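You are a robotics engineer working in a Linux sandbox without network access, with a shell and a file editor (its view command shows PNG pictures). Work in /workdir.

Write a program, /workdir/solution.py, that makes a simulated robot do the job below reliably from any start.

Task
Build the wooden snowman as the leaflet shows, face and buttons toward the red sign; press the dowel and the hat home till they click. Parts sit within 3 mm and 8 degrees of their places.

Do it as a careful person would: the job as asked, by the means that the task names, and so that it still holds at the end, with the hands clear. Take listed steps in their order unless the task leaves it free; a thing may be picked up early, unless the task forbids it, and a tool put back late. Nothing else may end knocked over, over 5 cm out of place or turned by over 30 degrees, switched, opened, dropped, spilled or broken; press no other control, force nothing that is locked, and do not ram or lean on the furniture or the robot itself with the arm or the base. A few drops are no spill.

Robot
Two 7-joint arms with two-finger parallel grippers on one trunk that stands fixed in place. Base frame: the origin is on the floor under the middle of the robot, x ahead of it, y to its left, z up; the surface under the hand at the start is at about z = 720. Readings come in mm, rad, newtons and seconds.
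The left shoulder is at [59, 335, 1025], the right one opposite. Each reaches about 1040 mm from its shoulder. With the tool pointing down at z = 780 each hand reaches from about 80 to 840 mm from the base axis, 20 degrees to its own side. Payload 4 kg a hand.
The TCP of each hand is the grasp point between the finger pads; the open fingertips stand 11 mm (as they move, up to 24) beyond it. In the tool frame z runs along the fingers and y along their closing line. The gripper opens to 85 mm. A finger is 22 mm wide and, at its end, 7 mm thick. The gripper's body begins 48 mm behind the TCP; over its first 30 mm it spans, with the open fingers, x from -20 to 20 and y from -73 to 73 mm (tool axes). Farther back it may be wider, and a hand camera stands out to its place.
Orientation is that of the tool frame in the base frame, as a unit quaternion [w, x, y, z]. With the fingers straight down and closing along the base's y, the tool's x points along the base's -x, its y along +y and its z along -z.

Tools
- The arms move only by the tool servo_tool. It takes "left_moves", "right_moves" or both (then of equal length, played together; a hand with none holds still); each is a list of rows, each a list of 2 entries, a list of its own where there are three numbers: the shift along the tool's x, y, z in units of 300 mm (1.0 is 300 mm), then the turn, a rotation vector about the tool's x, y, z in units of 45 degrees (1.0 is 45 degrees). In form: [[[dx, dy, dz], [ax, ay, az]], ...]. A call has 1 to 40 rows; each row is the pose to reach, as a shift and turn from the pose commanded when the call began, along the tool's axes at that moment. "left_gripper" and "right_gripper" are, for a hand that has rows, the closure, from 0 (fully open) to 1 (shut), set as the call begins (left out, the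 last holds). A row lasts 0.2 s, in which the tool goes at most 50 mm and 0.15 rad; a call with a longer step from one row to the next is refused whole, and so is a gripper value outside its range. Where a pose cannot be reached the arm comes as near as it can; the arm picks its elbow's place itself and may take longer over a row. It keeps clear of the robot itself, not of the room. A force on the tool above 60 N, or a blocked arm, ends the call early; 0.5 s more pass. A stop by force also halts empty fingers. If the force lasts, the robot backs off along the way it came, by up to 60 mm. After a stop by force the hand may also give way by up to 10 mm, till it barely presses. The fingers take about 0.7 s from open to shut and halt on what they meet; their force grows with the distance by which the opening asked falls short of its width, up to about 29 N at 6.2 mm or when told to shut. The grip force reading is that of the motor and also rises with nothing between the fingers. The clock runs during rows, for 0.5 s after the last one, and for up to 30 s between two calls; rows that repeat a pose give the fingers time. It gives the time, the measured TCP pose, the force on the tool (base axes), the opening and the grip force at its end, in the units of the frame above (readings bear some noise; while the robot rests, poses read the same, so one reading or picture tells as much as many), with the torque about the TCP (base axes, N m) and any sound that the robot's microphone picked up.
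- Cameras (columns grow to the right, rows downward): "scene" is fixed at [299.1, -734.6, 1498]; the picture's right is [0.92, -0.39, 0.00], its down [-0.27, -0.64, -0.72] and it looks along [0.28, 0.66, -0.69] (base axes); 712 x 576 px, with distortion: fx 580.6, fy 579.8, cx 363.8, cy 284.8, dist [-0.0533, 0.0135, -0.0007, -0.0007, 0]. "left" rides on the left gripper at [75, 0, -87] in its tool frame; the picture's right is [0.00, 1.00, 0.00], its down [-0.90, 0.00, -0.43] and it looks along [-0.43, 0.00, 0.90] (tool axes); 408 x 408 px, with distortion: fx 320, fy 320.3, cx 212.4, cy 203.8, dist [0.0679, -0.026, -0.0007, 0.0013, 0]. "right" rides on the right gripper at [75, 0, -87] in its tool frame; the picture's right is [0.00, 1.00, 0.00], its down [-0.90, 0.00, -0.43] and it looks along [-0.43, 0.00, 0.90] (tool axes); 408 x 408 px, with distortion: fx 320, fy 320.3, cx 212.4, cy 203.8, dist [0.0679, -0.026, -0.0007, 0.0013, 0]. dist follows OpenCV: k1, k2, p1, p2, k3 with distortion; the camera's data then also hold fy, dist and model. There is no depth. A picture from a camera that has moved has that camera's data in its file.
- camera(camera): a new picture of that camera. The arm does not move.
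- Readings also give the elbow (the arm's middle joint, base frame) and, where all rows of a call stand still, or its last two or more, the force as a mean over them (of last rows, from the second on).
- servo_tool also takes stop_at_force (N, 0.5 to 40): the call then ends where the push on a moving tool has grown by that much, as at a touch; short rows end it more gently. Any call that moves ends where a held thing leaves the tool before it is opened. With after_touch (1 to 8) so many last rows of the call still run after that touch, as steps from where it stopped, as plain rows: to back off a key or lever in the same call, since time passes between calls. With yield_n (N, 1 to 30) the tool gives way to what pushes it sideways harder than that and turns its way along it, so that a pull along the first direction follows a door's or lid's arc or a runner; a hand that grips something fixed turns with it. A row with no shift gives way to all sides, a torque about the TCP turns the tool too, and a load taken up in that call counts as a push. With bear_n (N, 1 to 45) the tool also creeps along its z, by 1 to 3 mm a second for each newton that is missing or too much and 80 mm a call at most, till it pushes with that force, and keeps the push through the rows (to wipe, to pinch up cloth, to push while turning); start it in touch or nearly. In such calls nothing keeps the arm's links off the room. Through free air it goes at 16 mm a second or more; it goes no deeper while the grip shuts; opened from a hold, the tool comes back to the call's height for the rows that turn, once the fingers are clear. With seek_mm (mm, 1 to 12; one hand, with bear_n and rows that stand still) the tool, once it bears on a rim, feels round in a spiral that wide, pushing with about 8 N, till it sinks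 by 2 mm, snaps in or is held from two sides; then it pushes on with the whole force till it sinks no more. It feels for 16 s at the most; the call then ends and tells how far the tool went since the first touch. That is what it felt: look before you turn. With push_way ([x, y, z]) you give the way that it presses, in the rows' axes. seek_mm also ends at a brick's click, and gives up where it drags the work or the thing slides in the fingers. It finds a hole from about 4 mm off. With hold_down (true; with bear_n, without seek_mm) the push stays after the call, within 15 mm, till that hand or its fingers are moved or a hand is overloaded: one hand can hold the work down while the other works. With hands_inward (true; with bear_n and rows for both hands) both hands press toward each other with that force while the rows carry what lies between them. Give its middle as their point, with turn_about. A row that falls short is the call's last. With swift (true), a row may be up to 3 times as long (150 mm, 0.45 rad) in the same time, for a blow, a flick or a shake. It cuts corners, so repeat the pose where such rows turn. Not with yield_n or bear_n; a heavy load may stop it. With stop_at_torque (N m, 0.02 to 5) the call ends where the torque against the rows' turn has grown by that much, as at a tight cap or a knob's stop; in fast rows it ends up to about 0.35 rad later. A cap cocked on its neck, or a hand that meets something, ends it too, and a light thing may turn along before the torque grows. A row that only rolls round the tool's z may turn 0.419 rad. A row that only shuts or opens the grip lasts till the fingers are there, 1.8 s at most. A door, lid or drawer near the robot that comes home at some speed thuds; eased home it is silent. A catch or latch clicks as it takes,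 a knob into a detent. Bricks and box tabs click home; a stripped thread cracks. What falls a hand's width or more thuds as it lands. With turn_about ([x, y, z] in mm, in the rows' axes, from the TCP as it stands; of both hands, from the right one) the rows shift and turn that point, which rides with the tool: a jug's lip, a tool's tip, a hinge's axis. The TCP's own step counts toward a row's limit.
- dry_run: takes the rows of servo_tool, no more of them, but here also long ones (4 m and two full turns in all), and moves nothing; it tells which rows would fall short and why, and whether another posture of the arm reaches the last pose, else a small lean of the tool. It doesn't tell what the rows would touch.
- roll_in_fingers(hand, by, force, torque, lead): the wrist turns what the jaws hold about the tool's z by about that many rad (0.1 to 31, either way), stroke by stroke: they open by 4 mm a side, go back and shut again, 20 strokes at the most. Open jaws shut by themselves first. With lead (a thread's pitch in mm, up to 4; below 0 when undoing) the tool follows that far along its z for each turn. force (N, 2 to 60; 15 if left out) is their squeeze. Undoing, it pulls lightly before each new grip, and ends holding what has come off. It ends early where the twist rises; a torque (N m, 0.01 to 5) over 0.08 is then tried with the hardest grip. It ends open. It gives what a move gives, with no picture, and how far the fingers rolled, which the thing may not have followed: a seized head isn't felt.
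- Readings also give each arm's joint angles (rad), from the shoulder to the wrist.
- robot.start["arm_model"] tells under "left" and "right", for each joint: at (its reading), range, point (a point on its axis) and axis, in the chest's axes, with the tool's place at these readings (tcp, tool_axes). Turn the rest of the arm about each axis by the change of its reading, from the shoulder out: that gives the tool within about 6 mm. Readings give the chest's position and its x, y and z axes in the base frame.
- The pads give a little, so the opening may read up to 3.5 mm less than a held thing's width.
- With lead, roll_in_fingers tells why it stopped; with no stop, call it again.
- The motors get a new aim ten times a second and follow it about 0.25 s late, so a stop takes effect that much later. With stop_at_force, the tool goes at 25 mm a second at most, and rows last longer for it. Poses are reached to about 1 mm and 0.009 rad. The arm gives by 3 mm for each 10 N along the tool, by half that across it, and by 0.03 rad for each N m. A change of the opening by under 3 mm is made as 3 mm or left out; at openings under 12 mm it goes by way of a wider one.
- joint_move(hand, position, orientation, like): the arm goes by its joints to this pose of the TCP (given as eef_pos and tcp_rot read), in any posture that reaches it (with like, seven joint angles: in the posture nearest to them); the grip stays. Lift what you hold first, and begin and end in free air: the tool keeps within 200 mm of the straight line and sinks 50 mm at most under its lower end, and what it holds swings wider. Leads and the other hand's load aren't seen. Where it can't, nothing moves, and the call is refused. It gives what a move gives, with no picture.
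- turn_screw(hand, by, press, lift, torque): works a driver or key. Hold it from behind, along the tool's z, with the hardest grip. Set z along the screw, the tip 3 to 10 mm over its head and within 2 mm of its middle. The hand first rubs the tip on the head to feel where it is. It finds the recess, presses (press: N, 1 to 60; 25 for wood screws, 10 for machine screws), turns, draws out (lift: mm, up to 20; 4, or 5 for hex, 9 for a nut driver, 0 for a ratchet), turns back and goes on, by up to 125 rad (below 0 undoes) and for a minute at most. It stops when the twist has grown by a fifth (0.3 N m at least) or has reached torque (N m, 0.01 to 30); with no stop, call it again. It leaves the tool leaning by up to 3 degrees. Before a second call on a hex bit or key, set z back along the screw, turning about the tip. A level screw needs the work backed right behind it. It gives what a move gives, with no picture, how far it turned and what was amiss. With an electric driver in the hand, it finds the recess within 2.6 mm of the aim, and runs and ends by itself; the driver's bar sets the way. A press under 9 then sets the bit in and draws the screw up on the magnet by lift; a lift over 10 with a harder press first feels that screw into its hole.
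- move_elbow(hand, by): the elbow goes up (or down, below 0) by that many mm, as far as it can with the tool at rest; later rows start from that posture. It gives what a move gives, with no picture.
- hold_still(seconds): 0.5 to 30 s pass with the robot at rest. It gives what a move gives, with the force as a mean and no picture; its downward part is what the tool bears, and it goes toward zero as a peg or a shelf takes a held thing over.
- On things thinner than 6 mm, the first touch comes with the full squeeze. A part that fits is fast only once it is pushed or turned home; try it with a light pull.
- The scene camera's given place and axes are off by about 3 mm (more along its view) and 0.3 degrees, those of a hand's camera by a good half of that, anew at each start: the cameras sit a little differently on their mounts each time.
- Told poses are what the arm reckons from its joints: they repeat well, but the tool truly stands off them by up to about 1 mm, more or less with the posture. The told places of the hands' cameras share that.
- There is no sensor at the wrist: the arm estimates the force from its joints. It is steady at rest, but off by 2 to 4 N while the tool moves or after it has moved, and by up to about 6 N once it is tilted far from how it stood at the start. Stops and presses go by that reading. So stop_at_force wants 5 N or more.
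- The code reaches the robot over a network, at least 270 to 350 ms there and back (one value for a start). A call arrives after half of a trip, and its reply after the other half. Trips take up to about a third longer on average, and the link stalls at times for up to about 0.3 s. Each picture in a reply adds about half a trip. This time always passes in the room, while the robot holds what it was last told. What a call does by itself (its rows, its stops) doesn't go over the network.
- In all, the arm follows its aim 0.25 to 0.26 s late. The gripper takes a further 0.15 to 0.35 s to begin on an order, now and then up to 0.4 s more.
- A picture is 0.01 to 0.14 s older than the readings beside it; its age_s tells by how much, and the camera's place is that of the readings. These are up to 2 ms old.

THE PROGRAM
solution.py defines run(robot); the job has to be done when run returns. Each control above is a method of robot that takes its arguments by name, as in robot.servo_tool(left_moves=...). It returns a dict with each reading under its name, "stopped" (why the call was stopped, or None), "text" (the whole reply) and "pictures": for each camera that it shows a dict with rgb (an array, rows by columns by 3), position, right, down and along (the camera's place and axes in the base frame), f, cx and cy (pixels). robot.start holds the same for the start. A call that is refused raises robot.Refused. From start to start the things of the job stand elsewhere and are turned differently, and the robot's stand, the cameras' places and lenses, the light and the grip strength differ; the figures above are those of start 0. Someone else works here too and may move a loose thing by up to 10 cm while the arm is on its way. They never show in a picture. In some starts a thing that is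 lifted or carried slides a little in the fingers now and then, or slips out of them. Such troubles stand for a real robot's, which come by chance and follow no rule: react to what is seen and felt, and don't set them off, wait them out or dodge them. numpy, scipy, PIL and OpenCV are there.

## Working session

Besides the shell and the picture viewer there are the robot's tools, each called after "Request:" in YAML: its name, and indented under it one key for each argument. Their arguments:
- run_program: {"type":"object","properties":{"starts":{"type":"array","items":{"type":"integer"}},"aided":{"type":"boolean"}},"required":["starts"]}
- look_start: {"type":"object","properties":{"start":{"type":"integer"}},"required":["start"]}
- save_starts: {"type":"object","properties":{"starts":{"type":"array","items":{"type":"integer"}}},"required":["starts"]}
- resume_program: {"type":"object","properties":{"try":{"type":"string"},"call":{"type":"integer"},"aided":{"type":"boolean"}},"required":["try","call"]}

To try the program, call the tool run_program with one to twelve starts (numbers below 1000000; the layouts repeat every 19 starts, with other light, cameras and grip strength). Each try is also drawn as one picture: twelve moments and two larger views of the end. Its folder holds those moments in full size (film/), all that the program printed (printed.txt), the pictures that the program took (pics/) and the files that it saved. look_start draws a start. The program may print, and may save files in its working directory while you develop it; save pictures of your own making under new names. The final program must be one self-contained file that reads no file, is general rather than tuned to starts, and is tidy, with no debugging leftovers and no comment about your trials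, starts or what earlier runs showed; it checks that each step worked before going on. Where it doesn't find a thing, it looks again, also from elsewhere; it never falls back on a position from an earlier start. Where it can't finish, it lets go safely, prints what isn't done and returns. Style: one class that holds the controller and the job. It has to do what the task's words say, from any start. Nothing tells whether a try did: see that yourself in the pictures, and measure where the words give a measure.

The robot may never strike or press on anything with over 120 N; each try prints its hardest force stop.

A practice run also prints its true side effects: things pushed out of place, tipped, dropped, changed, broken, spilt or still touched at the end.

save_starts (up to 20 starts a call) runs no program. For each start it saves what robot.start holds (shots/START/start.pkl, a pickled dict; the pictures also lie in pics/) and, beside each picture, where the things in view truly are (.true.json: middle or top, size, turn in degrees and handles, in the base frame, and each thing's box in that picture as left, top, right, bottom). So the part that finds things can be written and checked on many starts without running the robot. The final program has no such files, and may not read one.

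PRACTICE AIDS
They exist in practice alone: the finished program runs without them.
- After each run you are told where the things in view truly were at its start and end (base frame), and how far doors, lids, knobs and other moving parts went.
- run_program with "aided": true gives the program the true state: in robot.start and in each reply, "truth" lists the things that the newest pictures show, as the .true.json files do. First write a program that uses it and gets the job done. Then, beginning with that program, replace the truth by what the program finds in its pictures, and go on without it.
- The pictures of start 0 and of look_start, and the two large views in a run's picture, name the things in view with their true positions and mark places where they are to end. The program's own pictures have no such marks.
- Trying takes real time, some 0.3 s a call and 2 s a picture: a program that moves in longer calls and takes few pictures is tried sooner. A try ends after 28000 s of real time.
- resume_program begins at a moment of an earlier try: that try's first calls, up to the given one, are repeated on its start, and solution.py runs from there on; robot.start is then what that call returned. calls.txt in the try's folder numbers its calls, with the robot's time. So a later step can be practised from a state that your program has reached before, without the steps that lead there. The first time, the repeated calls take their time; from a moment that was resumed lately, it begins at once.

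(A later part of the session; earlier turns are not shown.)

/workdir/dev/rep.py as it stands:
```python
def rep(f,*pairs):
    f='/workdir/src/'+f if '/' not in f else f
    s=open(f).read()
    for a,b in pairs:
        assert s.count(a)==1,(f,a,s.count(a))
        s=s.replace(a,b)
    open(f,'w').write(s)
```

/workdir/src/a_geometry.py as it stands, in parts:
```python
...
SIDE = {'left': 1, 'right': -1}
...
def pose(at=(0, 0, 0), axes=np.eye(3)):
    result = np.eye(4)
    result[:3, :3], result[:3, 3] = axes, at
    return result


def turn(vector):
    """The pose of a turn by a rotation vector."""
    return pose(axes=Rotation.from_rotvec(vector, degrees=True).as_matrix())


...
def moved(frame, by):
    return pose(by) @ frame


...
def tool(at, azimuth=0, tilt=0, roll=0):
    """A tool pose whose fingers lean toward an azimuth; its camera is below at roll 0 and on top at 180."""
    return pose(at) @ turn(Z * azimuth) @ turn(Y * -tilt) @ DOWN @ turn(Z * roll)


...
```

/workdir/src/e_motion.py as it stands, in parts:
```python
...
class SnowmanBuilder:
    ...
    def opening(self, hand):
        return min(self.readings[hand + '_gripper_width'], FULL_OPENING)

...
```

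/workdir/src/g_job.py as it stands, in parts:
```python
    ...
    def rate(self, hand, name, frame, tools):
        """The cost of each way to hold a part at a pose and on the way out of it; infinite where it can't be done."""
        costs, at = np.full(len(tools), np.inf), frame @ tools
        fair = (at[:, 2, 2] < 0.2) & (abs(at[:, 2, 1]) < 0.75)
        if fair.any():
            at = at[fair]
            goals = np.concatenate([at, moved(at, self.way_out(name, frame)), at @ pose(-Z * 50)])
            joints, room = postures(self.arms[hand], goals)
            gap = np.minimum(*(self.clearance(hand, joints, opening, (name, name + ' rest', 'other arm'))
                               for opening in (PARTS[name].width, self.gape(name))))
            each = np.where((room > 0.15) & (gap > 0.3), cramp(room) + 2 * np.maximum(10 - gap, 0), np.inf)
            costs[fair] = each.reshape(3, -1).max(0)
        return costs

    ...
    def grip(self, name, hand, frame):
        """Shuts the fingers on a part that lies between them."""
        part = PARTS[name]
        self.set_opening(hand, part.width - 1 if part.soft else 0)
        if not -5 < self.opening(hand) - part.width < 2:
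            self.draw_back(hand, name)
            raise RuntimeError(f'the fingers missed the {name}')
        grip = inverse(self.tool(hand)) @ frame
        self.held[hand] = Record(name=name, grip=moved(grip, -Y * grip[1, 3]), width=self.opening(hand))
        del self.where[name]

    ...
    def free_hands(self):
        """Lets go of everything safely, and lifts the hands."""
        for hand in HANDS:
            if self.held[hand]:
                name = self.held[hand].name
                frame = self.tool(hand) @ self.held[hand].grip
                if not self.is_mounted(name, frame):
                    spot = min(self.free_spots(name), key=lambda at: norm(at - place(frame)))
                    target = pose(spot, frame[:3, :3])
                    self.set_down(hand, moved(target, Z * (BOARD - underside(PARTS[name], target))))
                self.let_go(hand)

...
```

```bash
cd /workdir && cat dev/build.sh dev/hook.py dev/x2.py dev/x6.py dev/state.py dev/tr.sh dev/fits.py dev/calls.py dev/rep.py dev/lib.py; ls; ls tries 2>/dev/null | tail -20; nproc
```

```text
#!/bin/bash
# build.sh            -> final program ; build.sh X.py -> dev program
cd /workdir
if [ -z "$1" ]; then cat src/*.py > solution.py; else cat $(ls src/*.py | grep -v z_run) dev/hook.py "$@" > solution.py; fi
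python -c "import ast;ast.parse(open('solution.py').read())" && wc -l solution.py


# ================= DEV HOOK =================
import pickle, time, traceback, sys
np.set_printoptions(suppress=True, linewidth=200, precision=2)
class Spy:
    def __init__(s, robot):
        s._r = robot; s.start = robot.start; s.Refused = robot.Refused; s.n = 0; s.truth = robot.start.get('truth'); s.pic = None; s.calls = []
    def __getattr__(s, name):
        f = getattr(s._r, name)
        def g(**k):
            s.n += 1
            try: r = f(**k)
            except s.Refused as e:
                print('   REFUSED', name, str(e)[:200]); raise
            if 'truth' in r and name == 'camera': s.truth = r['truth']
            if name == 'camera': s.pic = r['pictures'][k['camera']]
            else:
                extra = [l for l in r['text'].split('\n') if not l.startswith(('left', 'right', 'chest', 'clock', 'stopped', 'truth'))]
                if extra or r['stopped']: BUILDER[0].say('   CALL', name, r['stopped'], [e[:200] for e in extra])
            s.calls.append((s.n, name, {a: (len(b) if a.endswith('moves') else b) for a, b in k.items()}, BUILDER[0].aim.copy(), sys._getframe(3).f_code.co_name, {a: b for a, b in r.items() if a not in ('pictures', 'text', 'truth')}))
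            return r
        return g
TRUE={'large ball':'large ball','buttoned ball':'buttoned ball','scarf':'felt scarf','head':'snowman head','brim':'hat brim','nose':'carrot nose','dowel':'long dowel','crown':'hat crown','stand':'log stand','left twig':'twig arm','right twig':'twig arm'}
class Dev(SnowmanBuilder):
    def __init__(s, robot):
        s.log = []; s.tag = ''; s.out = open('trace.txt', 'w'); s.states = {}
        super().__init__(robot)
    def say(s, *a):
        print(f"[{s.robot.n} {s.readings['clock']:.0f}s]", *a, file=s.out, flush=True)
    def picture(s, hand):
        v = super().picture(hand)
        f = sys._getframe(1); tag = s.tag or (f.f_back if f.f_code.co_name == 'look' else f).f_code.co_name
        s.log.append(dict(tag=tag, n=s.robot.n, hand=hand, pic=s.robot.pic, tool=v.tool, mount=s.mount[hand], opening=s.opening(hand), gains=s.gains[hand], truth=s.robot.truth, where=dict(s.where), built=list(s.built), held={h: l and dict(vars(l)) for h, l in s.held.items()}, joints=s.joints(hand), fits=[]))
        v.log = s.log[-1]
        return v
    def true(s, name):
        return [t for t in (s.robot.truth or []) if name in t['name']]
    def trace(s, name, frame, share, lead, views, model=None):
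        views[-1].log['fits'].append((name, frame, share, vars(model) if model else None))
        T = sorted(s.true(TRUE[name]), key=lambda t: norm(np.array(t['centre']) - place(frame)))
        tr = ''
        if T:
            t = T[0]; c = np.array(t['centre'], float) - (Z * 7 if name == 'stand' else 0)
            yaw = bearing(frame[:3, 2]) if name in PLUGGED else bearing(frame[:3, 0]) + 90
            tr = f"err {(place(frame) - c).round(1)} yaw {wrapped(yaw - t['yaw']):.1f} truetilt {t['tilt']}"
        s.say(sys._getframe(1).f_code.co_name, name, views[-1].hand[0], len(views), place(frame).round(1), f"az {bearing(frame[:3, 0]):.1f} tilt {math.degrees(math.acos(np.clip(frame[2, 2], -1, 1))):.1f} share {share:.2f} lead {lead:.1f}", tr)
    def trace_push(s, name, short):
        s.say('  pushed', name, f'short {short:.1f} clicks {s.clicks}')
    def trace_plan(s, name, p):
        d = lambda T: f"az {bearing(T[:3, 2]):.0f} tilt {math.degrees(math.acos(np.clip(-T[2, 2], -1, 1))):.0f} camaz {bearing(T[:3, 0]):.0f}"
        s.say('PLAN', name, p.hand, f'cost {p.cost:.0f}', 'pick', d(s.where[name] @ inverse(p.grip)), 'put', d(p.target @ inverse(p.grip)), place(p.target).round(), f'yaw {bearing(p.target[:3, 0]):.0f}', 'grip', place(p.grip).round(1))
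    def do_step(s, name):
        s.states[name] = (s.robot.n, pickle.dumps({k: v for k, v in vars(s).items() if k not in ('robot', 'log', 'out', 'states', 'tag')}))
        s.say('=== STEP', name)
        ok = super().do_step(name)
        s.say('=== DONE' if ok else '=== FAILED', name)
        s.dump()
        return ok
    def dump(s):
        s.states['end'] = (s.robot.n, pickle.dumps({k: v for k, v in vars(s).items() if k not in ('robot', 'log', 'out', 'states', 'tag')}))
        pickle.dump(s.log, open('log.pkl', 'wb')); pickle.dump(s.robot.calls, open('calls.pkl', 'wb')); pickle.dump(s.states, open('states.pkl', 'wb'))
_print = print
def print(*a, **k):
    _print(*a, **k)
    if 'file' not in k and BUILDER: BUILDER[0].say('>>', *a)
BUILDER = []
def make(robot, state=None):
    if state is None: b = Dev(Spy(robot))
    else:
        import base64
        b = Dev.__new__(Dev); b.robot = Spy(robot); b.log = []; b.tag = ''; b.out = open('trace.txt', 'w'); b.states = {}
        vars(b).update(pickle.loads(base64.b64decode(state)))
        vars(b).setdefault('slack', {})
    BUILDER[:] = [b]
    return b
TRIES = 5
def run(robot):
    b = make(robot)
    try:
        b.build()
    finally:
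        b.dump()
TRIES = 3
def run(robot):
    b = make(robot, STATE)
    try:
        for n in STEPS:
            if n not in b.built and not b.do_step(n): break
    finally:
        b.dump()
# state.py run step -> writes dev/_state.py, prints call number
exec(open('/workdir/dev/lib.py').read())
import base64
n,blob=pickle.load(open(rundir(sys.argv[1])+'/states.pkl','rb'))[sys.argv[2]]
open('/workdir/dev/_state.py','w').write(f"STATE = {base64.b64encode(blob)!r}\n"); print(rundir(sys.argv[1]),'call',n)
#!/bin/bash
# tr.sh run start [from-step]
f=$(ls -d /workdir/runs/$(printf %03d $1)_start$2)/trace.txt
if [ -n "$3" ]; then sed -n "/=== STEP $3/,\$p" $f; else cat $f; fi | sed 's/  */ /g; s/\[ /[/g; s/ \]/]/g; s/ lead \(0.0\|inf\)//; s/truetilt/tt/; s/share /s/; s/CALL servo_tool//; s/; the commanded.*//' | cut -c1-150
# fits.py run [filter-substring] [first] [last] : overlays of logged fits
exec(open('/workdir/dev/lib.py').read())
L=load(sys.argv[1]); pat=sys.argv[2] if len(sys.argv)>2 else ''; lo=int(sys.argv[3]) if len(sys.argv)>3 else 0; hi=int(sys.argv[4]) if len(sys.argv)>4 else 99999
ims=[];lab=[]
for e in L:
    key=e['tag']+' '+' '.join(f[0] for f in e['fits'])
    if lo<=e['n']<=hi and any(p in key for p in pat.split(',')):
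        v=mkview(e)
        if e['fits']: ims.append(overlay(v,[(Record(**f[3]) if f[3] else PARTS[f[0]],f[1]) for f in e["fits"] if f[0]!="stand" or len(e["fits"])==1],330))
        else: ims.append(cv2.resize(u8(v.image),(330,330),interpolation=cv2.INTER_AREA))
        lab.append(f"{e['n']} {e['hand'][0]} {key} "+' '.join(f'{f[2]:.2f}' for f in e['fits']))
mont(ims[:15],'/workdir/v/a.png',5,1,lab); print(len(ims))
# calls.py run first last hand
exec(open('/workdir/dev/lib.py').read())
C=pickle.load(open(rundir(sys.argv[1])+'/calls.pkl','rb')); lo,hi=int(sys.argv[2]),int(sys.argv[3])
for n,name,k,aim,fn,r in C:
    if lo<=n<=hi and name!='camera':
        h='left' if 'left_moves' in k or k.get('hand')=='left' else 'right'
        T=tl(r|{'pictures':{}},h)
        print(n,fn[:8],h[0],k.get(h+'_moves'),f"{r['clock']:.0f}",'at',place(T).round(1),'rot',turn_of(T@inverse(aim[h])).round(1),'prevaim-at',(place(aim[h])-place(T)).round(1),'F',np.array(r[h+'_ft_force']),'w',r[h+'_gripper_width'],r[h+'_finger_force'])
def rep(f,*pairs):
    f='/workdir/src/'+f if '/' not in f else f
    s=open(f).read()
    for a,b in pairs:
        assert s.count(a)==1,(f,a,s.count(a))
        s=s.replace(a,b)
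    open(f,'w').write(s)
import pickle,glob,sys,time,json
for _f in sorted(glob.glob('/workdir/src/[a-d]_*.py')): exec(compile(open(_f).read(),_f,'exec'))
sys.path.insert(0,'/workdir/dev')
from mont import mont
np.set_printoptions(suppress=True,linewidth=200,precision=2)
def campose(p): return pose(p['position'],Rotation.from_matrix(np.column_stack([p['right'],p['down'],p['along']])).as_matrix())
def tl(r,h): return campose(r['pictures'][h])@inverse(MOUNT) if h+'_eef_pos' not in r else pose(r[h+'_eef_pos'],Rotation.from_quat(r[h+'_tcp_rot'],scalar_first=True).as_matrix())
def oldviews(run):
    return {t:make_view(r['pictures'][c],c,tl(r,c),MOUNT,r.get(c+'_gripper_width',85),np.ones(3)) for t,c,r in pickle.load(open(glob.glob(f'/workdir/runs/{run}*')[0]+'/log.pkl','rb')) if c!='scene'}
def overlay(view,items,size=380,zoom=None,showfree=False):
    """items: (part,frame)"""
    P=[project(view,carried(T,outline(p,T,view)[0])) for p,T in items]
    A=np.concatenate(P); H,W=view.free.shape; A=A[(A>0).all(1)&(A<W).all(1)]
    if not len(A): A=np.array([[0,0],[W,H]])
    c=(A.min(0)+A.max(0))/2; z=zoom or size/(np.ptp(A,axis=0).max()+24)
    M=np.array([[z,0,size/2-z*c[0]],[0,z,size/2-z*c[1]]])
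    src=view.image*(1 if not showfree else (0.6+0.4*view.free[...,None]))
    im=cv2.warpAffine(np.clip(src,0,255).astype(np.uint8),M,(size,size),flags=cv2.INTER_CUBIC)
    for p in P:
        for u in p@M[:,:2].T+M[:,2]: cv2.circle(im,tuple(int(x) for x in (u*16).round()),14,(0,255,0),-1,cv2.LINE_AA,4)
    return im
def rundir(run):
    run=str(run)
    if '/' in run: return run
    r,_,st=run.partition(':')
    if r=='-': r=sorted(glob.glob('/workdir/runs/*'))[-1].split('/')[-1][:3]
    return sorted(glob.glob(f'/workdir/runs/{int(r):03d}_start{st or "*"}'))[0]
def load(run): return pickle.load(open(rundir(run)+'/log.pkl','rb'))
def mkview(e,mount=None):
    g=balance(e['pic']['rgb'],e['gains'])
    return make_view(e['pic'],e['hand'],e['tool'],e['mount'] if mount is None else mount,e['opening'],g)
def u8(a): return np.clip(a,0,255).astype(np.uint8)
NAMES={'large ball':'large ball','buttoned ball':'buttoned ball','felt scarf':'scarf','snowman head':'head','hat brim':'brim','carrot nose':'nose','long dowel':'dowel','hat crown':'crown','log stand':'stand'}
def truth_poses(truth):
    out={}
    for t in truth:
        c=np.array(t['centre'],float); n=NAMES.get(t['name'])
        if t['name']=='twig arm': n='left twig' if t['yaw']>0 else 'right twig'
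        if n is None: continue
        T=pose(c)@turn(Z*(t['yaw']-90))
        if t['tilt']>170: T=T@turn(X*180)
        if n in('nose','left twig','right twig'): T=along(c,heading(t['yaw']),Z)
        if n=='stand': T[2,3]-=7; out['sign']=T@SIGN_AT
        if n=='brim': T[2,3]+=.5
        if n=='scarf': T=T@pose((4.5,2.5,0))
        out[n]=T
    return out
RUNS=['8:0']+[f'9:{k}' for k in (2,3,5,7,8,9,11,12,15,16,17)]
def alltruth(L):
    o={}
    for e in L: o={**truth_poses(e['truth']),**o}
    return o
def builder(run, step='end'):
    exec(''.join(open(f).read() for f in sorted(glob.glob('/workdir/src/[e-y]_*.py'))), globals())
    n,blob=pickle.load(open(rundir(run)+'/states.pkl','rb'))[step]
    b=SnowmanBuilder.__new__(SnowmanBuilder); vars(b).update(pickle.loads(blob)); b.trace=lambda *a,**k:None
    return b
dev
pics
runs
shots
solution.py
src
start0
v
2
```

```bash
cd /workdir && python dev/state.py 19:2 nose; dev/build.sh dev/_state.py dev/x6.py; cat dev/t_steady.py
```

```text
/workdir/runs/019_start2 call 307
1805 solution.py
exec(open('/workdir/dev/lib.py').read())
b=builder('19:2','nose')
def hb(T,op):
    B=gripper_balls(op); return carried(T,B[:,:3]),B[:,3]
d = lambda T: f"az {bearing(T[:3, 2]):.0f} tilt {math.degrees(math.acos(np.clip(-T[2, 2], -1, 1))):.0f} camaz {bearing(T[:3, 0]):.0f}"
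for dx,dy in ((595,-115),(645,-115),(595,35),(595,-15),(645,-65)):
  sh=np.array([dx,dy,736])-place(b.where['stand']); b.where={k:moved(v,sh) for k,v in b.where.items()}; b.rests={k:(p,moved(v,sh)) for k,(p,v) in b.rests.items()}; b.leaflet=moved(b.leaflet,sh); b.board=(b.board+sh[:2]).astype(np.float32)
  name='nose'; b.where['nose']=along((dx-60,dy+270,742),-X,Z)
  for k in range(2):
    t0=time.time(); p=b.plan(name); print(dx,dy,p.hand,round(p.cost),'pick',d(b.where[name]@inverse(p.grip)),'put',d(p.target@inverse(p.grip)),place(p.target),round(bearing(p.target[:3,2])),f'{time.time()-t0:.1f}s')
    b.where[name]=p.target
  del b.where[name]
  hand=p.hand; other=OTHER[hand]; way=b.way_in(name); home=p.target@inverse(p.grip)
  P,R=hb(home,25); P2,R2=hb(moved(home,-way*22),25); P=np.vstack([P,P2]); R=np.r_[R,R2]
  end=place(b.seat('crown'))+Z*13
  rows=[]
  for az,tilt,roll in itertools.product(range(0,360,15),(30,45,60),(180,)):
        T=tool(end,az,tilt,roll)@pose((11 if roll else -11,0,-fingertip(0)))
        Q,S=hb(T,0); g=(norm(Q[:,None]-P)-R-S[:,None]).min()
        if g>3: rows.append((az,tilt,roll,g,T))
  if rows:
        J,room=postures(b.arms[other],[r[4] for r in rows]); c=b.clearance(other,J,0,('crown','other arm','dowel'))
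        rows=[f"{r[0]}/{r[1]}/{r[2]}:g{r[3]:.0f}c{cc:.0f}r{ro:.1f}" for r,cc,ro in sorted(zip(rows,c,room),key=lambda e:-e[0][3]) if ro>0.2 and cc>3]
  print('   ',' '.join(rows[:6]))
```

Request:
resume_program:
  try: "019_start2"
  call: 307
  aided: true

```text
start 2: the program ran to its end; ended at 828 s after 82 calls; force stops 0; side effects: snow nose is still touched; picture: runs/036_start2/film.png
truly, at the start (base frame, mm): large ball middle [616.0, 63.0, 749.0], turned 120.0 degrees; buttoned ball middle [468.0, -334.0, 745.0], turned -176.0 degrees; felt scarf middle [613.0, 285.0, 730.0], turned -152.0 degrees; snowman head middle [432.0, -205.0, 742.0], turned -155.0 degrees; hat brim middle [655.0, -285.0, 737.0], turned -90.0 degrees; carrot nose middle [535.0, 205.0, 742.0], turned 180.0 degrees; twig arm middle [515.0, 297.0, 742.0], turned 90.0 degrees; twig arm middle [525.0, -397.0, 742.0], turned -90.0 degrees; long dowel middle [665.0, -185.0, 804.0], turned 180.0 degrees; hat crown middle [612.0, -413.0, 739.0], turned -43.0 degrees; log stand middle [595.0, -65.0, 743.0], turned -90.0 degrees; snowman project board middle [575.0, -65.0, 738.0], turned -90.0 degrees; snowman leaflet middle [856.0, -39.0, 853.0], turned -93.0 degrees
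truly, at the end (base frame, mm): large ball middle [596.0, -64.0, 769.0], turned -179.0 degrees; buttoned ball middle [596.0, -63.0, 811.0], turned -90.0 degrees; felt scarf middle [601.0, -61.0, 834.0], turned -91.0 degrees; snowman head middle [596.0, -63.0, 854.0], turned -91.0 degrees; hat brim middle [596.0, -63.0, 872.0], turned 89.0 degrees; carrot nose middle [545.0, -63.0, 855.0], turned 179.0 degrees; twig arm middle [515.0, 297.0, 742.0], turned 90.0 degrees; twig arm middle [525.0, -397.0, 742.0], turned -90.0 degrees; hat crown middle [596.0, -63.0, 889.0], turned -44.0 degrees; log stand middle [596.0, -64.0, 743.0], turned -90.0 degrees; snowman project board middle [575.0, -65.0, 738.0], turned -90.0 degrees; snowman leaflet middle [856.0, -39.0, 853.0], turned -93.0 degrees
nose: no hand can get there
nose: no hand can get there
```

```bash
cd /workdir && dev/tr.sh 36 2; python dev/t_steady.py
```

```text
[0 628s] === STEP nose
[2 632s] inspect nose l 1 [535.1 203.6 741.5] az -0.8 tilt 88.4 s0.99 err [0.1 -1.4 -0.5] yaw -0.8 tt 0
[4 636s] inspect nose l 2 [535.1 203.7 741.8] az 22.2 tilt 89.5 s0.99 err [0.1 -1.3 -0.2] yaw -0.2 tt 0
[4 636s] PLAN nose right cost 67 pick az -0 tilt 45 camaz 180 put az -0 tilt 45 camaz 180 [500. 80. 731.] yaw 0 grip [12.1 0. 17.3]
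[9 656s] take nose r 1 [534.7 205. 742.] az -0.3 tilt 90.0 s1.00 err [-0.3 0. 0.] yaw -0.3 tt 0
[16 668s] see_load nose r 1 [500. 80.1 755.9] az -90.9 tilt 90.0 s0.80 err [-1. 0.1 -0.1] yaw -0.7 tt 0
[26 689s] inspect nose l 1 [499.4 78.6 731.1] az -171.2 tilt 92.7 s0.98 err [-1.6 -1.4 0.1] yaw 0.7 tt 0
[28 692s] inspect nose l 2 [500.2 78.7 731.4] az -80.5 tilt 89.9 s0.98 err [-0.8 -1.3 0.4] yaw -0.0 tt 0
[28 692s] PLAN nose left cost 30 pick az 1 tilt 5 camaz -179 put az -82 tilt 35 camaz -178 [569. -62. 854.] yaw 89 grip [-8.8 0. 21.9]
[30 700s] take nose l 1 [500.1 79. 731.5] az 1.0 tilt 90.0 s1.00 err [-0.9 -1. 0.5] yaw -0.0 tt 0
[37 713s] see_load nose l 1 [566.2 -86.8 902.8] az -156.9 tilt 90.1 s0.85 err [-0.8 -0.8 -0.2] yaw -0.1 tt 35
[37 713s] sight stand l 1 [594.8 -64.5 736.] az 179.4 tilt 0.0 s1.00 err [-1.2 -0.5 -0.] yaw -0.6 tt 0
[37 713s] sight head l 1 [595.3 -63.8 854.] az 178.8 tilt 0.5 s0.97 err [-0.7 -0.8 0.] yaw -0.2 tt 0
[40 721s] see_load nose r 1 [543.2 -62.5 854.7] az 8.7 tilt 89.2 s0.83 err [-1.8 -0.5 0.7] yaw -0.2 tt 35
[40 721s] watch head r 1 [596.1 -63.9 853.6] az 178.8 tilt 0.6 s0.76 err [0.1 -0.9 -0.4] yaw -0.2 tt 0
[40 721s] >> nose: no hand can get there
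[42 726s] see_load nose l 1 [499.5 80.1 755.8] az 9.7 tilt 89.3 s0.67 err [-1.5 -0.9 -0.2] yaw -0.3 tt 35
[51 741s] inspect nose l 1 [500.6 79.9 736.] az 180.0 tilt 90.0 s0.00 err [-1.4 34.9 4.] yaw -179.0 tt 25
[67 791s] inspect nose l 1 [505. 46.9 740.] az -177.9 tilt 94.9 s1.00 err [3. 1.9 8.] yaw 1.9 tt 25
[69 795s] inspect nose l 2 [501.3 44.7 731.7] az 19.5 tilt 89.6 s0.99 err [-0.7 -0.3 -0.3] yaw 0.4 tt 25
[69 795s] PLAN nose left cost 33 pick az -1 tilt 5 camaz 179 put az -83 tilt 35 camaz -178 [570. -62. 854.] yaw 88 grip [-8.8 0. 21.9]
[71 803s] take nose l 1 [501.3 44.7 731.5] az -0.7 tilt 90.0 s0.96 err [-0.7 -0.3 -0.5] yaw 0.3 tt 25
[78 816s] see_load nose l 1 [567.8 -87.9 903.8] az -5.5 tilt 89.5 s0.92 err [-0.2 -0.9 -0.2] yaw -0.1 tt 61
[78 816s] sight stand l 1 [595.4 -64.6 736.] az 179.5 tilt 0.0 s1.00 err [-0.6 -0.6 -0.] yaw -0.5 tt 0
[78 816s] sight head l 1 [595.4 -63.9 854.1] az 178.8 tilt 1.2 s0.98 err [-0.6 -0.9 0.1] yaw -0.2 tt 0
[82 827s] see_load nose r 1 [544.6 -63.2 855.5] az -6.0 tilt 88.1 s0.71 err [-0.4 -0.2 0.5] yaw -0.5 tt 61
[82 827s] watch head r 1 [595.8 -63.9 853.8] az 178.8 tilt 1.0 s0.81 err [-0.2 -0.9 -0.2] yaw -0.2 tt 0
[82 827s] >> nose: no hand can get there
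[82 827s] === FAILED nose
595 -115 right 67 pick az 0 tilt 45 camaz 180 put az -0 tilt 45 camaz 180 [500.   20.  731.5] 180 1.0s
595 -115 left 30 pick az -0 tilt 5 camaz 180 put az -82 tilt 35 camaz -178 [ 567.95 -114.08  854.  ] 179 0.1s
    90/60/180:g17c27r0.9 105/60/180:g16c27r0.7 120/60/180:g15c27r0.4 105/45/180:g14c27r0.8 120/45/180:g12c27r0.5 120/30/180:g11c27r0.6
645 -115 right 67 pick az 0 tilt 45 camaz 180 put az -0 tilt 45 camaz 180 [540.   20.  731.5] 180 1.1s
645 -115 left 30 pick az -0 tilt 5 camaz 180 put az -82 tilt 35 camaz -178 [ 617.95 -114.08  854.  ] 179 0.1s
    90/60/180:g17c27r1.0 105/60/180:g16c27r0.6 105/45/180:g14c27r0.6 120/45/180:g12c27r0.2 120/30/180:g11c27r0.4 75/60/180:g11c27r0.9
595 35 right 72 pick az 0 tilt 45 camaz 180 put az -0 tilt 45 camaz 180 [500.  180.  731.5] 180 1.1s
595 35 right 35 pick az -0 tilt 5 camaz 180 put az 80 tilt 35 camaz 176 [567.95  35.92 854.  ] 179 0.1s
    270/60/180:g17c27r1.0 255/60/180:g16c27r0.8 255/45/180:g15c27r0.9 240/60/180:g15c27r0.5 240/45/180:g13c27r0.6 240/30/180:g10c27r0.6
595 -15 right 100 pick az 0 tilt 45 camaz 180 put az -0 tilt 45 camaz 180 [500.  120.  731.5] 180 1.1s
595 -15 left 63 pick az -0 tilt 5 camaz 180 put az -82 tilt 35 camaz -178 [567.95 -14.08 854.  ] 179 0.1s
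    90/60/180:g17c27r1.0 105/60/180:g16c27r0.9 120/60/180:g15c27r0.5 105/45/180:g14c27r0.9 120/45/180:g12c27r0.5 120/30/180:g11c27r0.6
645 -65 right 72 pick az 0 tilt 45 camaz 180 put az -0 tilt 45 camaz 180 [540.   80.  731.5] 180 1.0s
645 -65 left 35 pick az -0 tilt 5 camaz 180 put az -82 tilt 35 camaz -178 [617.95 -64.08 854.  ] 179 0.1s
    90/60/180:g17c27r1.0 105/60/180:g16c27r0.6 105/45/180:g14c27r0.6 120/30/180:g11c27r0.3 75/60/180:g11c27r0.9 90/45/180:g10c27r0.9
```

View /workdir/runs/036_start2/film.png

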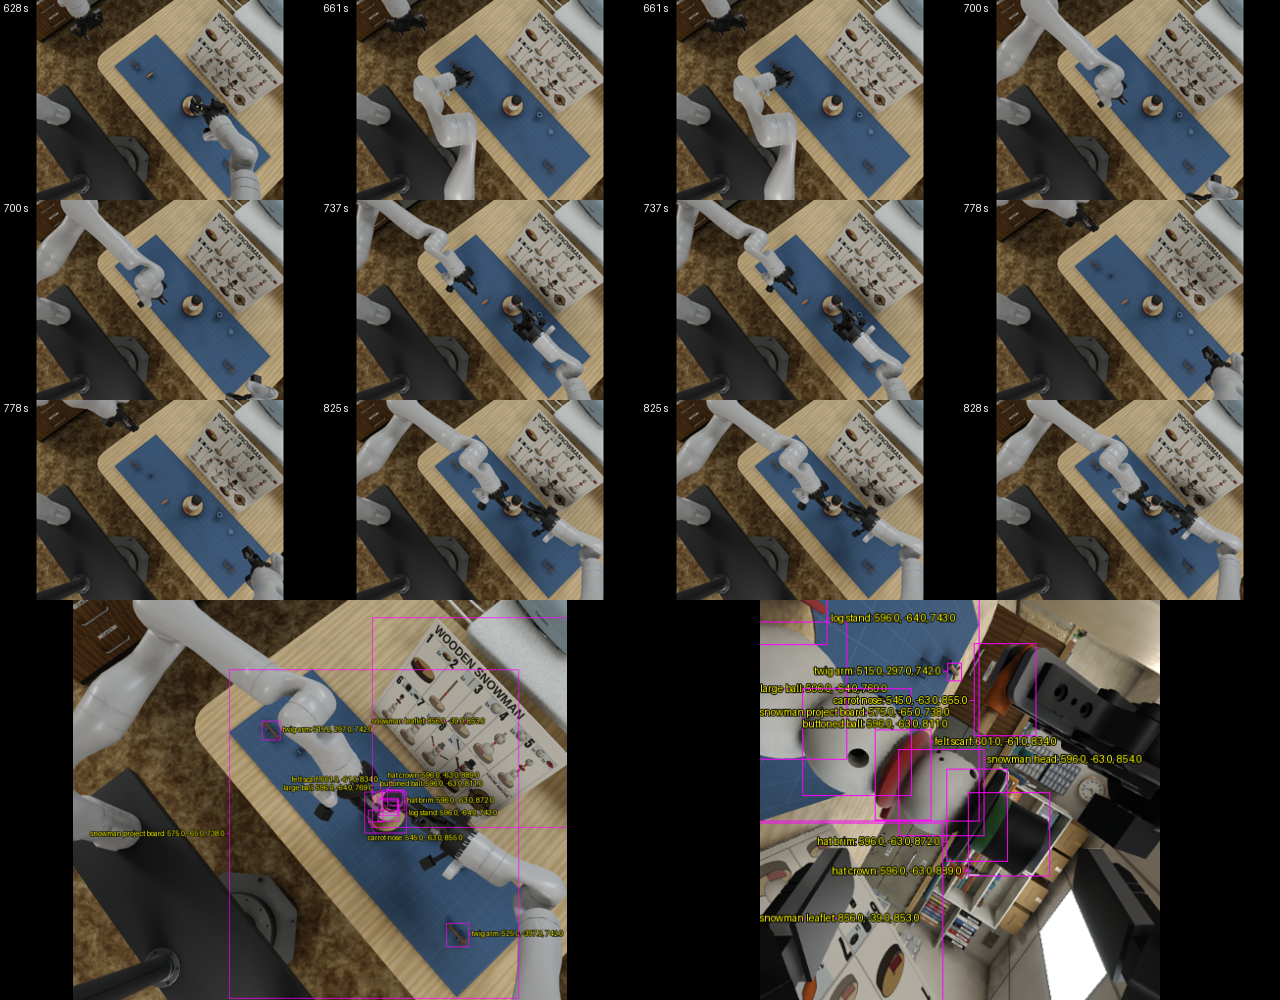

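```bash
cd /workdir && for r in 45 55 65; do sed -i "s/turn(Z \* [0-9]* \* SIDE\[hand\] \* (name == 'nose'))/turn(Z * $r * SIDE[hand] * (name == 'nose'))/; s/(abs(at\[:, 2, 1\]) < 0.75)/(abs(at[:, 2, 1]) < 0.95)/" src/g_job.py; echo roll $r; python dev/t_steady.py | grep -v "731.5"; done
```

```text
roll 45
595 -115 right 33 pick az -0 tilt 5 camaz 180 put az 82 tilt 45 camaz 175 [ 567.95 -114.08  854.  ] 179 0.1s
    285/60/180:g20c27r0.9 270/60/180:g19c27r1.1 255/60/180:g18c27r0.8 270/45/180:g18c27r1.0 240/60/180:g18c27r0.2 255/45/180:g16c27r0.7
645 -115 right 58 pick az -0 tilt 5 camaz 180 put az 82 tilt 45 camaz 175 [ 617.95 -114.08  854.  ] 179 0.1s
    285/60/180:g20c27r1.0 270/60/180:g19c27r0.9 255/60/180:g18c27r0.5 270/45/180:g18c27r0.8 255/45/180:g16c27r0.4 285/45/180:g14c27r1.0
595 35 left 73 pick az -0 tilt 5 camaz 180 put az -84 tilt 45 camaz -178 [567.95  35.92 854.  ] 179 0.1s
    75/60/180:g20c27r0.8 90/60/180:g20c27r1.0 105/60/180:g19c27r0.8 120/60/180:g18c27r0.4 90/45/180:g18c27r1.1 105/45/180:g16c27r0.8
roll 55
595 -115 right 30 pick az -0 tilt 5 camaz 180 put az 83 tilt 55 camaz 175 [ 567.95 -114.08  854.  ] 179 0.1s
    240/60/180:g24c27r0.2 255/60/180:g24c27r0.8 270/60/180:g24c27r1.1 285/60/180:g23c27r0.9 285/45/180:g23c27r1.0 300/60/180:g23c27r0.7
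645 -115 right 30 pick az -0 tilt 5 camaz 180 put az 83 tilt 55 camaz 175 [ 617.95 -114.08  854.  ] 179 0.1s
    255/60/180:g24c27r0.5 270/60/180:g24c27r0.9 285/60/180:g23c27r1.0 285/45/180:g23c27r1.0 300/60/180:g23c27r0.8 270/45/180:g23c27r0.8
595 35 left 30 pick az -0 tilt 5 camaz 180 put az -85 tilt 55 camaz -177 [567.95  35.92 854.  ] 179 0.1s
    120/60/180:g25c27r0.4 90/60/180:g25c27r1.0 105/60/180:g25c27r0.8 75/60/180:g24c27r0.8 75/45/180:g24c27r0.9 60/60/180:g23c27r0.6
595 -15 left 30 pick az -0 tilt 5 camaz 180 put az -85 tilt 55 camaz -177 [567.95 -14.08 854.  ] 179 0.1s
    120/60/180:g25c27r0.5 90/60/180:g25c27r1.0 105/60/180:g25c27r0.9 75/60/180:g24c27r0.8 75/45/180:g24c27r0.9 60/60/180:g23c27r0.5
645 -65 right 30 pick az -0 tilt 5 camaz 180 put az 83 tilt 55 camaz 175 [617.95 -64.08 854.  ] 179 0.1s
    255/60/180:g24c27r0.5 270/60/180:g24c27r0.9 285/60/180:g23c27r1.0 285/45/180:g23c27r1.1 300/60/180:g23c27r0.8 270/45/180:g23c27r0.8
roll 65
595 -115 right 31 pick az -0 tilt 5 camaz 180 put az 83 tilt 65 camaz 174 [ 567.95 -114.08  854.  ] 179 0.1s
    240/60/180:g29c27r0.2 255/60/180:g29c27r0.8 270/60/180:g29c27r1.1 285/60/180:g28c27r0.9 285/45/180:g28c27r1.0 300/60/180:g28c27r0.7
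645 -115 right 31 pick az -0 tilt 5 camaz 180 put az 83 tilt 65 camaz 174 [ 617.95 -114.08  854.  ] 179 0.1s
    255/60/180:g29c27r0.5 270/60/180:g29c27r0.9 285/60/180:g28c27r1.0 285/45/180:g28c27r1.0 300/60/180:g28c27r0.8 300/45/180:g28c27r1.1
595 35 right 31 pick az -0 tilt 5 camaz 180 put az 83 tilt 65 camaz 174 [567.95  35.92 854.  ] 179 0.1s
    240/60/180:g29c27r0.5 255/60/180:g29c27r0.8 270/60/180:g29c27r1.0 285/60/180:g28c27r0.8 285/45/180:g28c27r0.9 300/60/180:g28c27r0.5
595 -15 right 31 pick az -0 tilt 5 camaz 180 put az 83 tilt 65 camaz 174 [567.95 -14.08 854.  ] 179 0.1s
    240/60/180:g29c27r0.4 255/60/180:g29c27r0.9 270/60/180:g29c27r1.0 285/60/180:g28c27r0.8 285/45/180:g28c27r0.9 300/60/180:g28c27r0.6
645 -65 right 31 pick az -0 tilt 5 camaz 180 put az 83 tilt 65 camaz 174 [617.95 -64.08 854.  ] 179 0.1s
    255/60/180:g29c27r0.5 270/60/180:g29c27r0.9 285/60/180:g28c27r1.0 285/45/180:g28c27r1.1 300/60/180:g28c27r0.8 300/45/180:g28c27r1.0Traceback (most recent call last):
  File "/workdir/dev/t_steady.py", line 10, in <module>
    t0=time.time(); p=b.plan(name); print(dx,dy,p.hand,round(p.cost),'pick',d(b.where[name]@inverse(p.grip)),'put',d(p.target@inverse(p.grip)),place(p.target),round(bearing(p.target[:3,2])),f'{time.time()-t0:.1f}s')
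                      ~~~~~~^^^^^^
  File "<string>", line 568, in plan
RuntimeError: no hand can get at the nose
```

```bash
cd /workdir && python - <<'E'
exec(open('dev/rep.py').read())
rep('g_job.py',
("""            return [(seat @ turn(Z * 65 * SIDE[hand] * (name == 'nose')), 0)]""",
"""            return [(seat @ turn(Z * roll * SIDE[hand] * (name == 'nose')), 60 - roll) for roll in (60, 52)]"""),
("""        self.held[hand] = Record(name=name, grip=moved(grip, -Y * grip[1, 3]), width=self.opening(hand))""",
"""        self.held[hand] = Record(name=name, grip=moved(grip, -Y * grip[1, 3]), width=self.opening(hand),
                                 taken_at=self.tool(hand))"""),
("""                    target = pose(spot, frame[:3, :3])
""","""                    target = pose(spot, (self.held[hand].taken_at @ self.held[hand].grip)[:3, :3])
"""))
E
python dev/t_steady.py | grep -v 731.5; dev/build.sh dev/_state.py dev/x6.py
```

```text
595 -115 right 30 pick az -0 tilt 5 camaz 180 put az 83 tilt 60 camaz 175 [ 567.95 -114.08  854.  ] 179 0.1s
    240/60/180:g27c27r0.2 255/60/180:g26c27r0.8 270/60/180:g26c27r1.1 285/60/180:g26c27r0.9 285/45/180:g25c27r1.0 300/45/180:g25c27r0.9
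645 -115 right 30 pick az -0 tilt 5 camaz 180 put az 83 tilt 60 camaz 175 [ 617.95 -114.08  854.  ] 179 0.1s
    255/60/180:g26c27r0.5 270/60/180:g26c27r0.9 285/60/180:g26c27r1.0 285/45/180:g25c27r1.0 300/45/180:g25c27r1.1 300/60/180:g25c27r0.8
595 35 left 30 pick az -0 tilt 5 camaz 180 put az -85 tilt 60 camaz -177 [567.95  35.92 854.  ] 179 0.1s
    120/60/180:g27c27r0.4 105/60/180:g27c27r0.8 90/60/180:g27c27r1.0 75/60/180:g26c27r0.8 75/45/180:g26c27r0.9 60/60/180:g26c27r0.6
595 -15 left 30 pick az -0 tilt 5 camaz 180 put az -85 tilt 60 camaz -177 [567.95 -14.08 854.  ] 179 0.1s
    120/60/180:g27c27r0.5 105/60/180:g27c27r0.9 90/60/180:g27c27r1.0 75/60/180:g26c27r0.8 75/45/180:g26c27r0.9 60/60/180:g26c27r0.5
645 -65 left 30 pick az -0 tilt 5 camaz 180 put az -85 tilt 60 camaz -177 [617.95 -64.08 854.  ] 179 0.1s
    105/60/180:g27c27r0.6 90/60/180:g27c27r1.0 75/60/180:g26c27r0.9 75/45/180:g26c27r1.0 60/60/180:g26c27r0.7 60/45/180:g26c27r0.8
1806 solution.py
```

Request:
resume_program:
  try: "019_start2"
  call: 307
  aided: true

```text
start 2: the program ran to its end; ended at 1008 s after 177 calls; force stops 0; side effects: none; picture: runs/037_start2/film.png
truly, at the start (base frame, mm): large ball middle [616.0, 63.0, 749.0], turned 120.0 degrees; buttoned ball middle [468.0, -334.0, 745.0], turned -176.0 degrees; felt scarf middle [613.0, 285.0, 730.0], turned -152.0 degrees; snowman head middle [432.0, -205.0, 742.0], turned -155.0 degrees; hat brim middle [655.0, -285.0, 737.0], turned -90.0 degrees; carrot nose middle [535.0, 205.0, 742.0], turned 180.0 degrees; twig arm middle [515.0, 297.0, 742.0], turned 90.0 degrees; twig arm middle [525.0, -397.0, 742.0], turned -90.0 degrees; long dowel middle [665.0, -185.0, 804.0], turned 180.0 degrees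; hat crown middle [612.0, -413.0, 739.0], turned -43.0 degrees; log stand middle [595.0, -65.0, 743.0], turned -90.0 degrees; snowman project board middle [575.0, -65.0, 738.0], turned -90.0 degrees; snowman leaflet middle [856.0, -39.0, 853.0], turned -93.0 degrees
truly, at the end (base frame, mm): large ball middle [596.0, -64.0, 769.0], turned -179.0 degrees; buttoned ball middle [596.0, -63.0, 811.0], turned -89.0 degrees; felt scarf middle [601.0, -60.0, 834.0], turned -89.0 degrees; snowman head middle [596.0, -63.0, 854.0], turned -89.0 degrees; hat brim middle [596.0, -63.0, 872.0], turned 91.0 degrees; carrot nose middle [567.0, -63.0, 854.0], turned 180.0 degrees; twig arm middle [595.0, -26.0, 828.0], turned 91.0 degrees; twig arm middle [596.0, -100.0, 828.0], turned -90.0 degrees; hat crown middle [595.0, -63.0, 888.0], turned -44.0 degrees; log stand middle [596.0, -64.0, 743.0], turned -90.0 degrees; snowman project board middle [575.0, -65.0, 738.0], turned -90.0 degrees; snowman leaflet middle [856.0, -39.0, 853.0], turned -93.0 degrees
```

```bash
cd /workdir && dev/tr.sh 37 2
```

```text
[0 628s] === STEP nose
[2 632s] inspect nose l 1 [535.1 203.6 741.5] az -0.8 tilt 88.4 s0.99 err [0.1 -1.4 -0.5] yaw -0.8 tt 0
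[4 636s] inspect nose l 2 [535.1 203.8 741.9] az -23.6 tilt 89.5 s0.99 err [0.1 -1.2 -0.1] yaw -0.2 tt 0
[4 636s] PLAN nose right cost 67 pick az -0 tilt 45 camaz 180 put az -0 tilt 45 camaz 180 [500. 80. 731.] yaw 0 grip [12.1 0. 17.3]
[9 657s] take nose r 1 [536. 205.1 742.] az -0.5 tilt 90.0 s1.00 err [1. 0.1 0.] yaw -0.5 tt 0
[16 668s] see_load nose r 1 [499.6 80.3 756.4] az -89.2 tilt 90.0 s0.94 err [0.6 0.3 -0.6] yaw -0.8 tt 0
[27 691s] inspect nose l 1 [498.2 78.7 731.] az -169.6 tilt 91.9 s0.96 err [-0.8 -1.3 -0.] yaw 0.9 tt 0
[29 694s] inspect nose l 2 [499.3 79.1 732.3] az -114.0 tilt 90.2 s0.99 err [0.3 -0.9 1.3] yaw 0.4 tt 0
[29 694s] PLAN nose right cost 30 pick az 0 tilt 5 camaz -180 put az 83 tilt 60 camaz 175 [569. -62. 854.] yaw -91 grip [-8.8 0. 21.9]
[32 704s] take nose r 1 [499.8 79.6 731.5] az -179.7 tilt 90.0 s0.96 err [0.8 -0.4 0.5] yaw 0.3 tt 0
[41 728s] see_load nose r 1 [594.7 -97.8 874.1] az 178.0 tilt 90.5 s0.97 err [0.7 0.2 0.1] yaw 0.1 tt 62
[41 728s] sight stand r 1 [595.1 -64.6 736.] az 179.4 tilt 0.0 s1.00 err [-0.9 -0.6 -0.] yaw -0.6 tt 0
[41 728s] sight head r 1 [595.8 -63.1 854.] az 178.4 tilt 0.7 s0.86 err [-0.2 -0.1 -0.] yaw -0.6 tt 0
[44 737s] see_load nose l 1 [543.8 -61.7 854.3] az -49.0 tilt 89.5 s0.97 err [-0.2 0.3 0.3] yaw 0.7 tt 63
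[44 737s] watch head l 1 [595.1 -63.1 854.2] az 178.4 tilt 0.7 s0.82 err [-0.9 -0.1 0.2] yaw -0.6 tt 0
[54 755s] pushed crown short 1.7 clicks 2
[60 763s] pushed nose short -7.0 clicks 2
[65 769s] pushed nose short -12.6 clicks 2
[72 783s] inspect nose r 1 [569.1 -62.4 853.9] az 12.4 tilt 88.6 s1.00 err [1.1 0.6 -0.1] yaw -0.1 tt 61
[76 799s] inspect nose r 2 [568.9 -63.2 854.3] az 35.1 tilt 89.0 s0.95 err [0.9 -0.2 0.3] yaw -1.1 tt 61
[76 799s] === DONE nose
[76 799s] === STEP left twig
[78 804s] inspect left twig l 1 [515.1 296.5 742.] az -24.2 tilt 89.8 s0.82 err [0.1 -0.5 0.] yaw -0.3 tt 0
[80 808s] inspect left twig l 2 [515.1 296.4 742.1] az -148.2 tilt 89.8 s0.90 err [0.1 -0.6 0.1] yaw -0.2 tt 0
[80 808s] PLAN left twig left cost 23 pick az -90 tilt 62 camaz -90 put az -91 tilt 37 camaz -91 [596. -28. 827.] yaw -91 grip [-8. 0. 22.8]
[82 816s] take left twig l 1 [514.9 296.6 742.] az -90.2 tilt 90.0 s0.86 err [-0.1 -0.4 -0.] yaw -0.2 tt 0
[89 828s] see_load left twig l 1 [596.4 7.3 838.5] az -90.5 tilt 65.0 s0.90 err [-0.6 -0.7 0.5] yaw -0.7 tt 25
[89 828s] sight stand l 1 [595.4 -64.3 736.] az 179.4 tilt 0.0 s1.00 err [-0.6 -0.3 -0.] yaw -0.6 tt 0
[89 828s] sight buttoned ball l 1 [595.8 -64.1 811.] az -179.6 tilt 0.5 s0.99 err [-1.2 -1.1 0.] yaw 0.4 tt 0
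[92 836s] see_load left twig r 1 [595.5 -3.4 840.1] az -90.0 tilt 64.4 s0.95 err [-0.5 0.6 0.1] yaw -0.4 tt 25
[92 836s] watch buttoned ball r 1 [595.7 -62.8 811.1] az -179.6 tilt 0.9 s0.91 err [-1.3 0.2 0.1] yaw 0.4 tt 0
[103 866s] pushed crown short 1.7 clicks 2
[109 873s] pushed left twig short -6.5 clicks 2
[116 882s] pushed left twig short -16.4 clicks 2
[123 899s] inspect left twig r 1 [595.4 -26.9 828.1] az -85.4 tilt 65.4 s0.84 err [-0.6 1.1 1.1] yaw 1.2 tt 24
[127 907s] inspect left twig r 2 [595.4 -27.8 827.8] az -86.3 tilt 65.9 s0.86 err [-0.6 0.2 0.8] yaw -0.1 tt 24
[127 907s] === DONE left twig
[127 907s] === STEP right twig
[129 911s] inspect right twig r 1 [524.7 -397.5 742.] az -56.5 tilt 90.4 s0.93 err [-0.3 -0.5 -0.] yaw -0.1 tt 0
[131 916s] inspect right twig r 2 [524.8 -397.7 741.7] az -26.2 tilt 90.2 s0.88 err [-0.2 -0.7 -0.3] yaw -0.3 tt 0
[131 916s] PLAN right twig right cost 31 pick az 90 tilt 62 camaz 90 put az 90 tilt 38 camaz 90 [596. -98. 827.] yaw 90 grip [-8. 0. 22.8]
[133 923s] take right twig r 1 [524.6 -397.9 742.] az -90.0 tilt 90.0 s0.86 err [-0.4 -0.9 -0.] yaw -0.0 tt 0
[140 936s] see_load right twig r 1 [595.7 -133.7 837.5] az 90.6 tilt 65.7 s1.00 err [-0.3 -0.7 0.5] yaw -0.8 tt 24
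[140 936s] sight stand r 1 [596.2 -64.3 736.] az 179.4 tilt 0.0 s1.00 err [0.2 -0.3 0.] yaw -0.6 tt 0
[140 936s] sight buttoned ball r 1 [596.3 -64.5 811.] az -179.7 tilt 0.2 s0.88 err [0.3 0.5 0.] yaw 0.3 tt 0
[145 953s] see_load right twig l 1 [597. -126. 837.1] az 90.5 tilt 65.1 s1.00 err [0. -1. -0.9] yaw 0.2 tt 25
[145 953s] watch buttoned ball l 1 [596.3 -65.3 809.1] az -179.7 tilt 0.2 s0.88 err [0.3 -0.3 -1.9] yaw 0.3 tt 0
[155 971s] pushed crown short 1.5 clicks 2
[161 979s] pushed right twig short -6.3 clicks 2
[168 988s] pushed right twig short -15.8 clicks 2
[174 999s] inspect right twig r 1 [596.9 -101.5 828.1] az 89.8 tilt 65.7 s0.91 err [0.9 -1.5 0.1] yaw 0.2 tt 25
[177 1007s] inspect right twig r 2 [596.9 -100.3 827.7] az 93.3 tilt 65.4 s0.88 err [0.9 -0.3 -0.3] yaw -1.9 tt 25
[177 1007s] === DONE right twig
```

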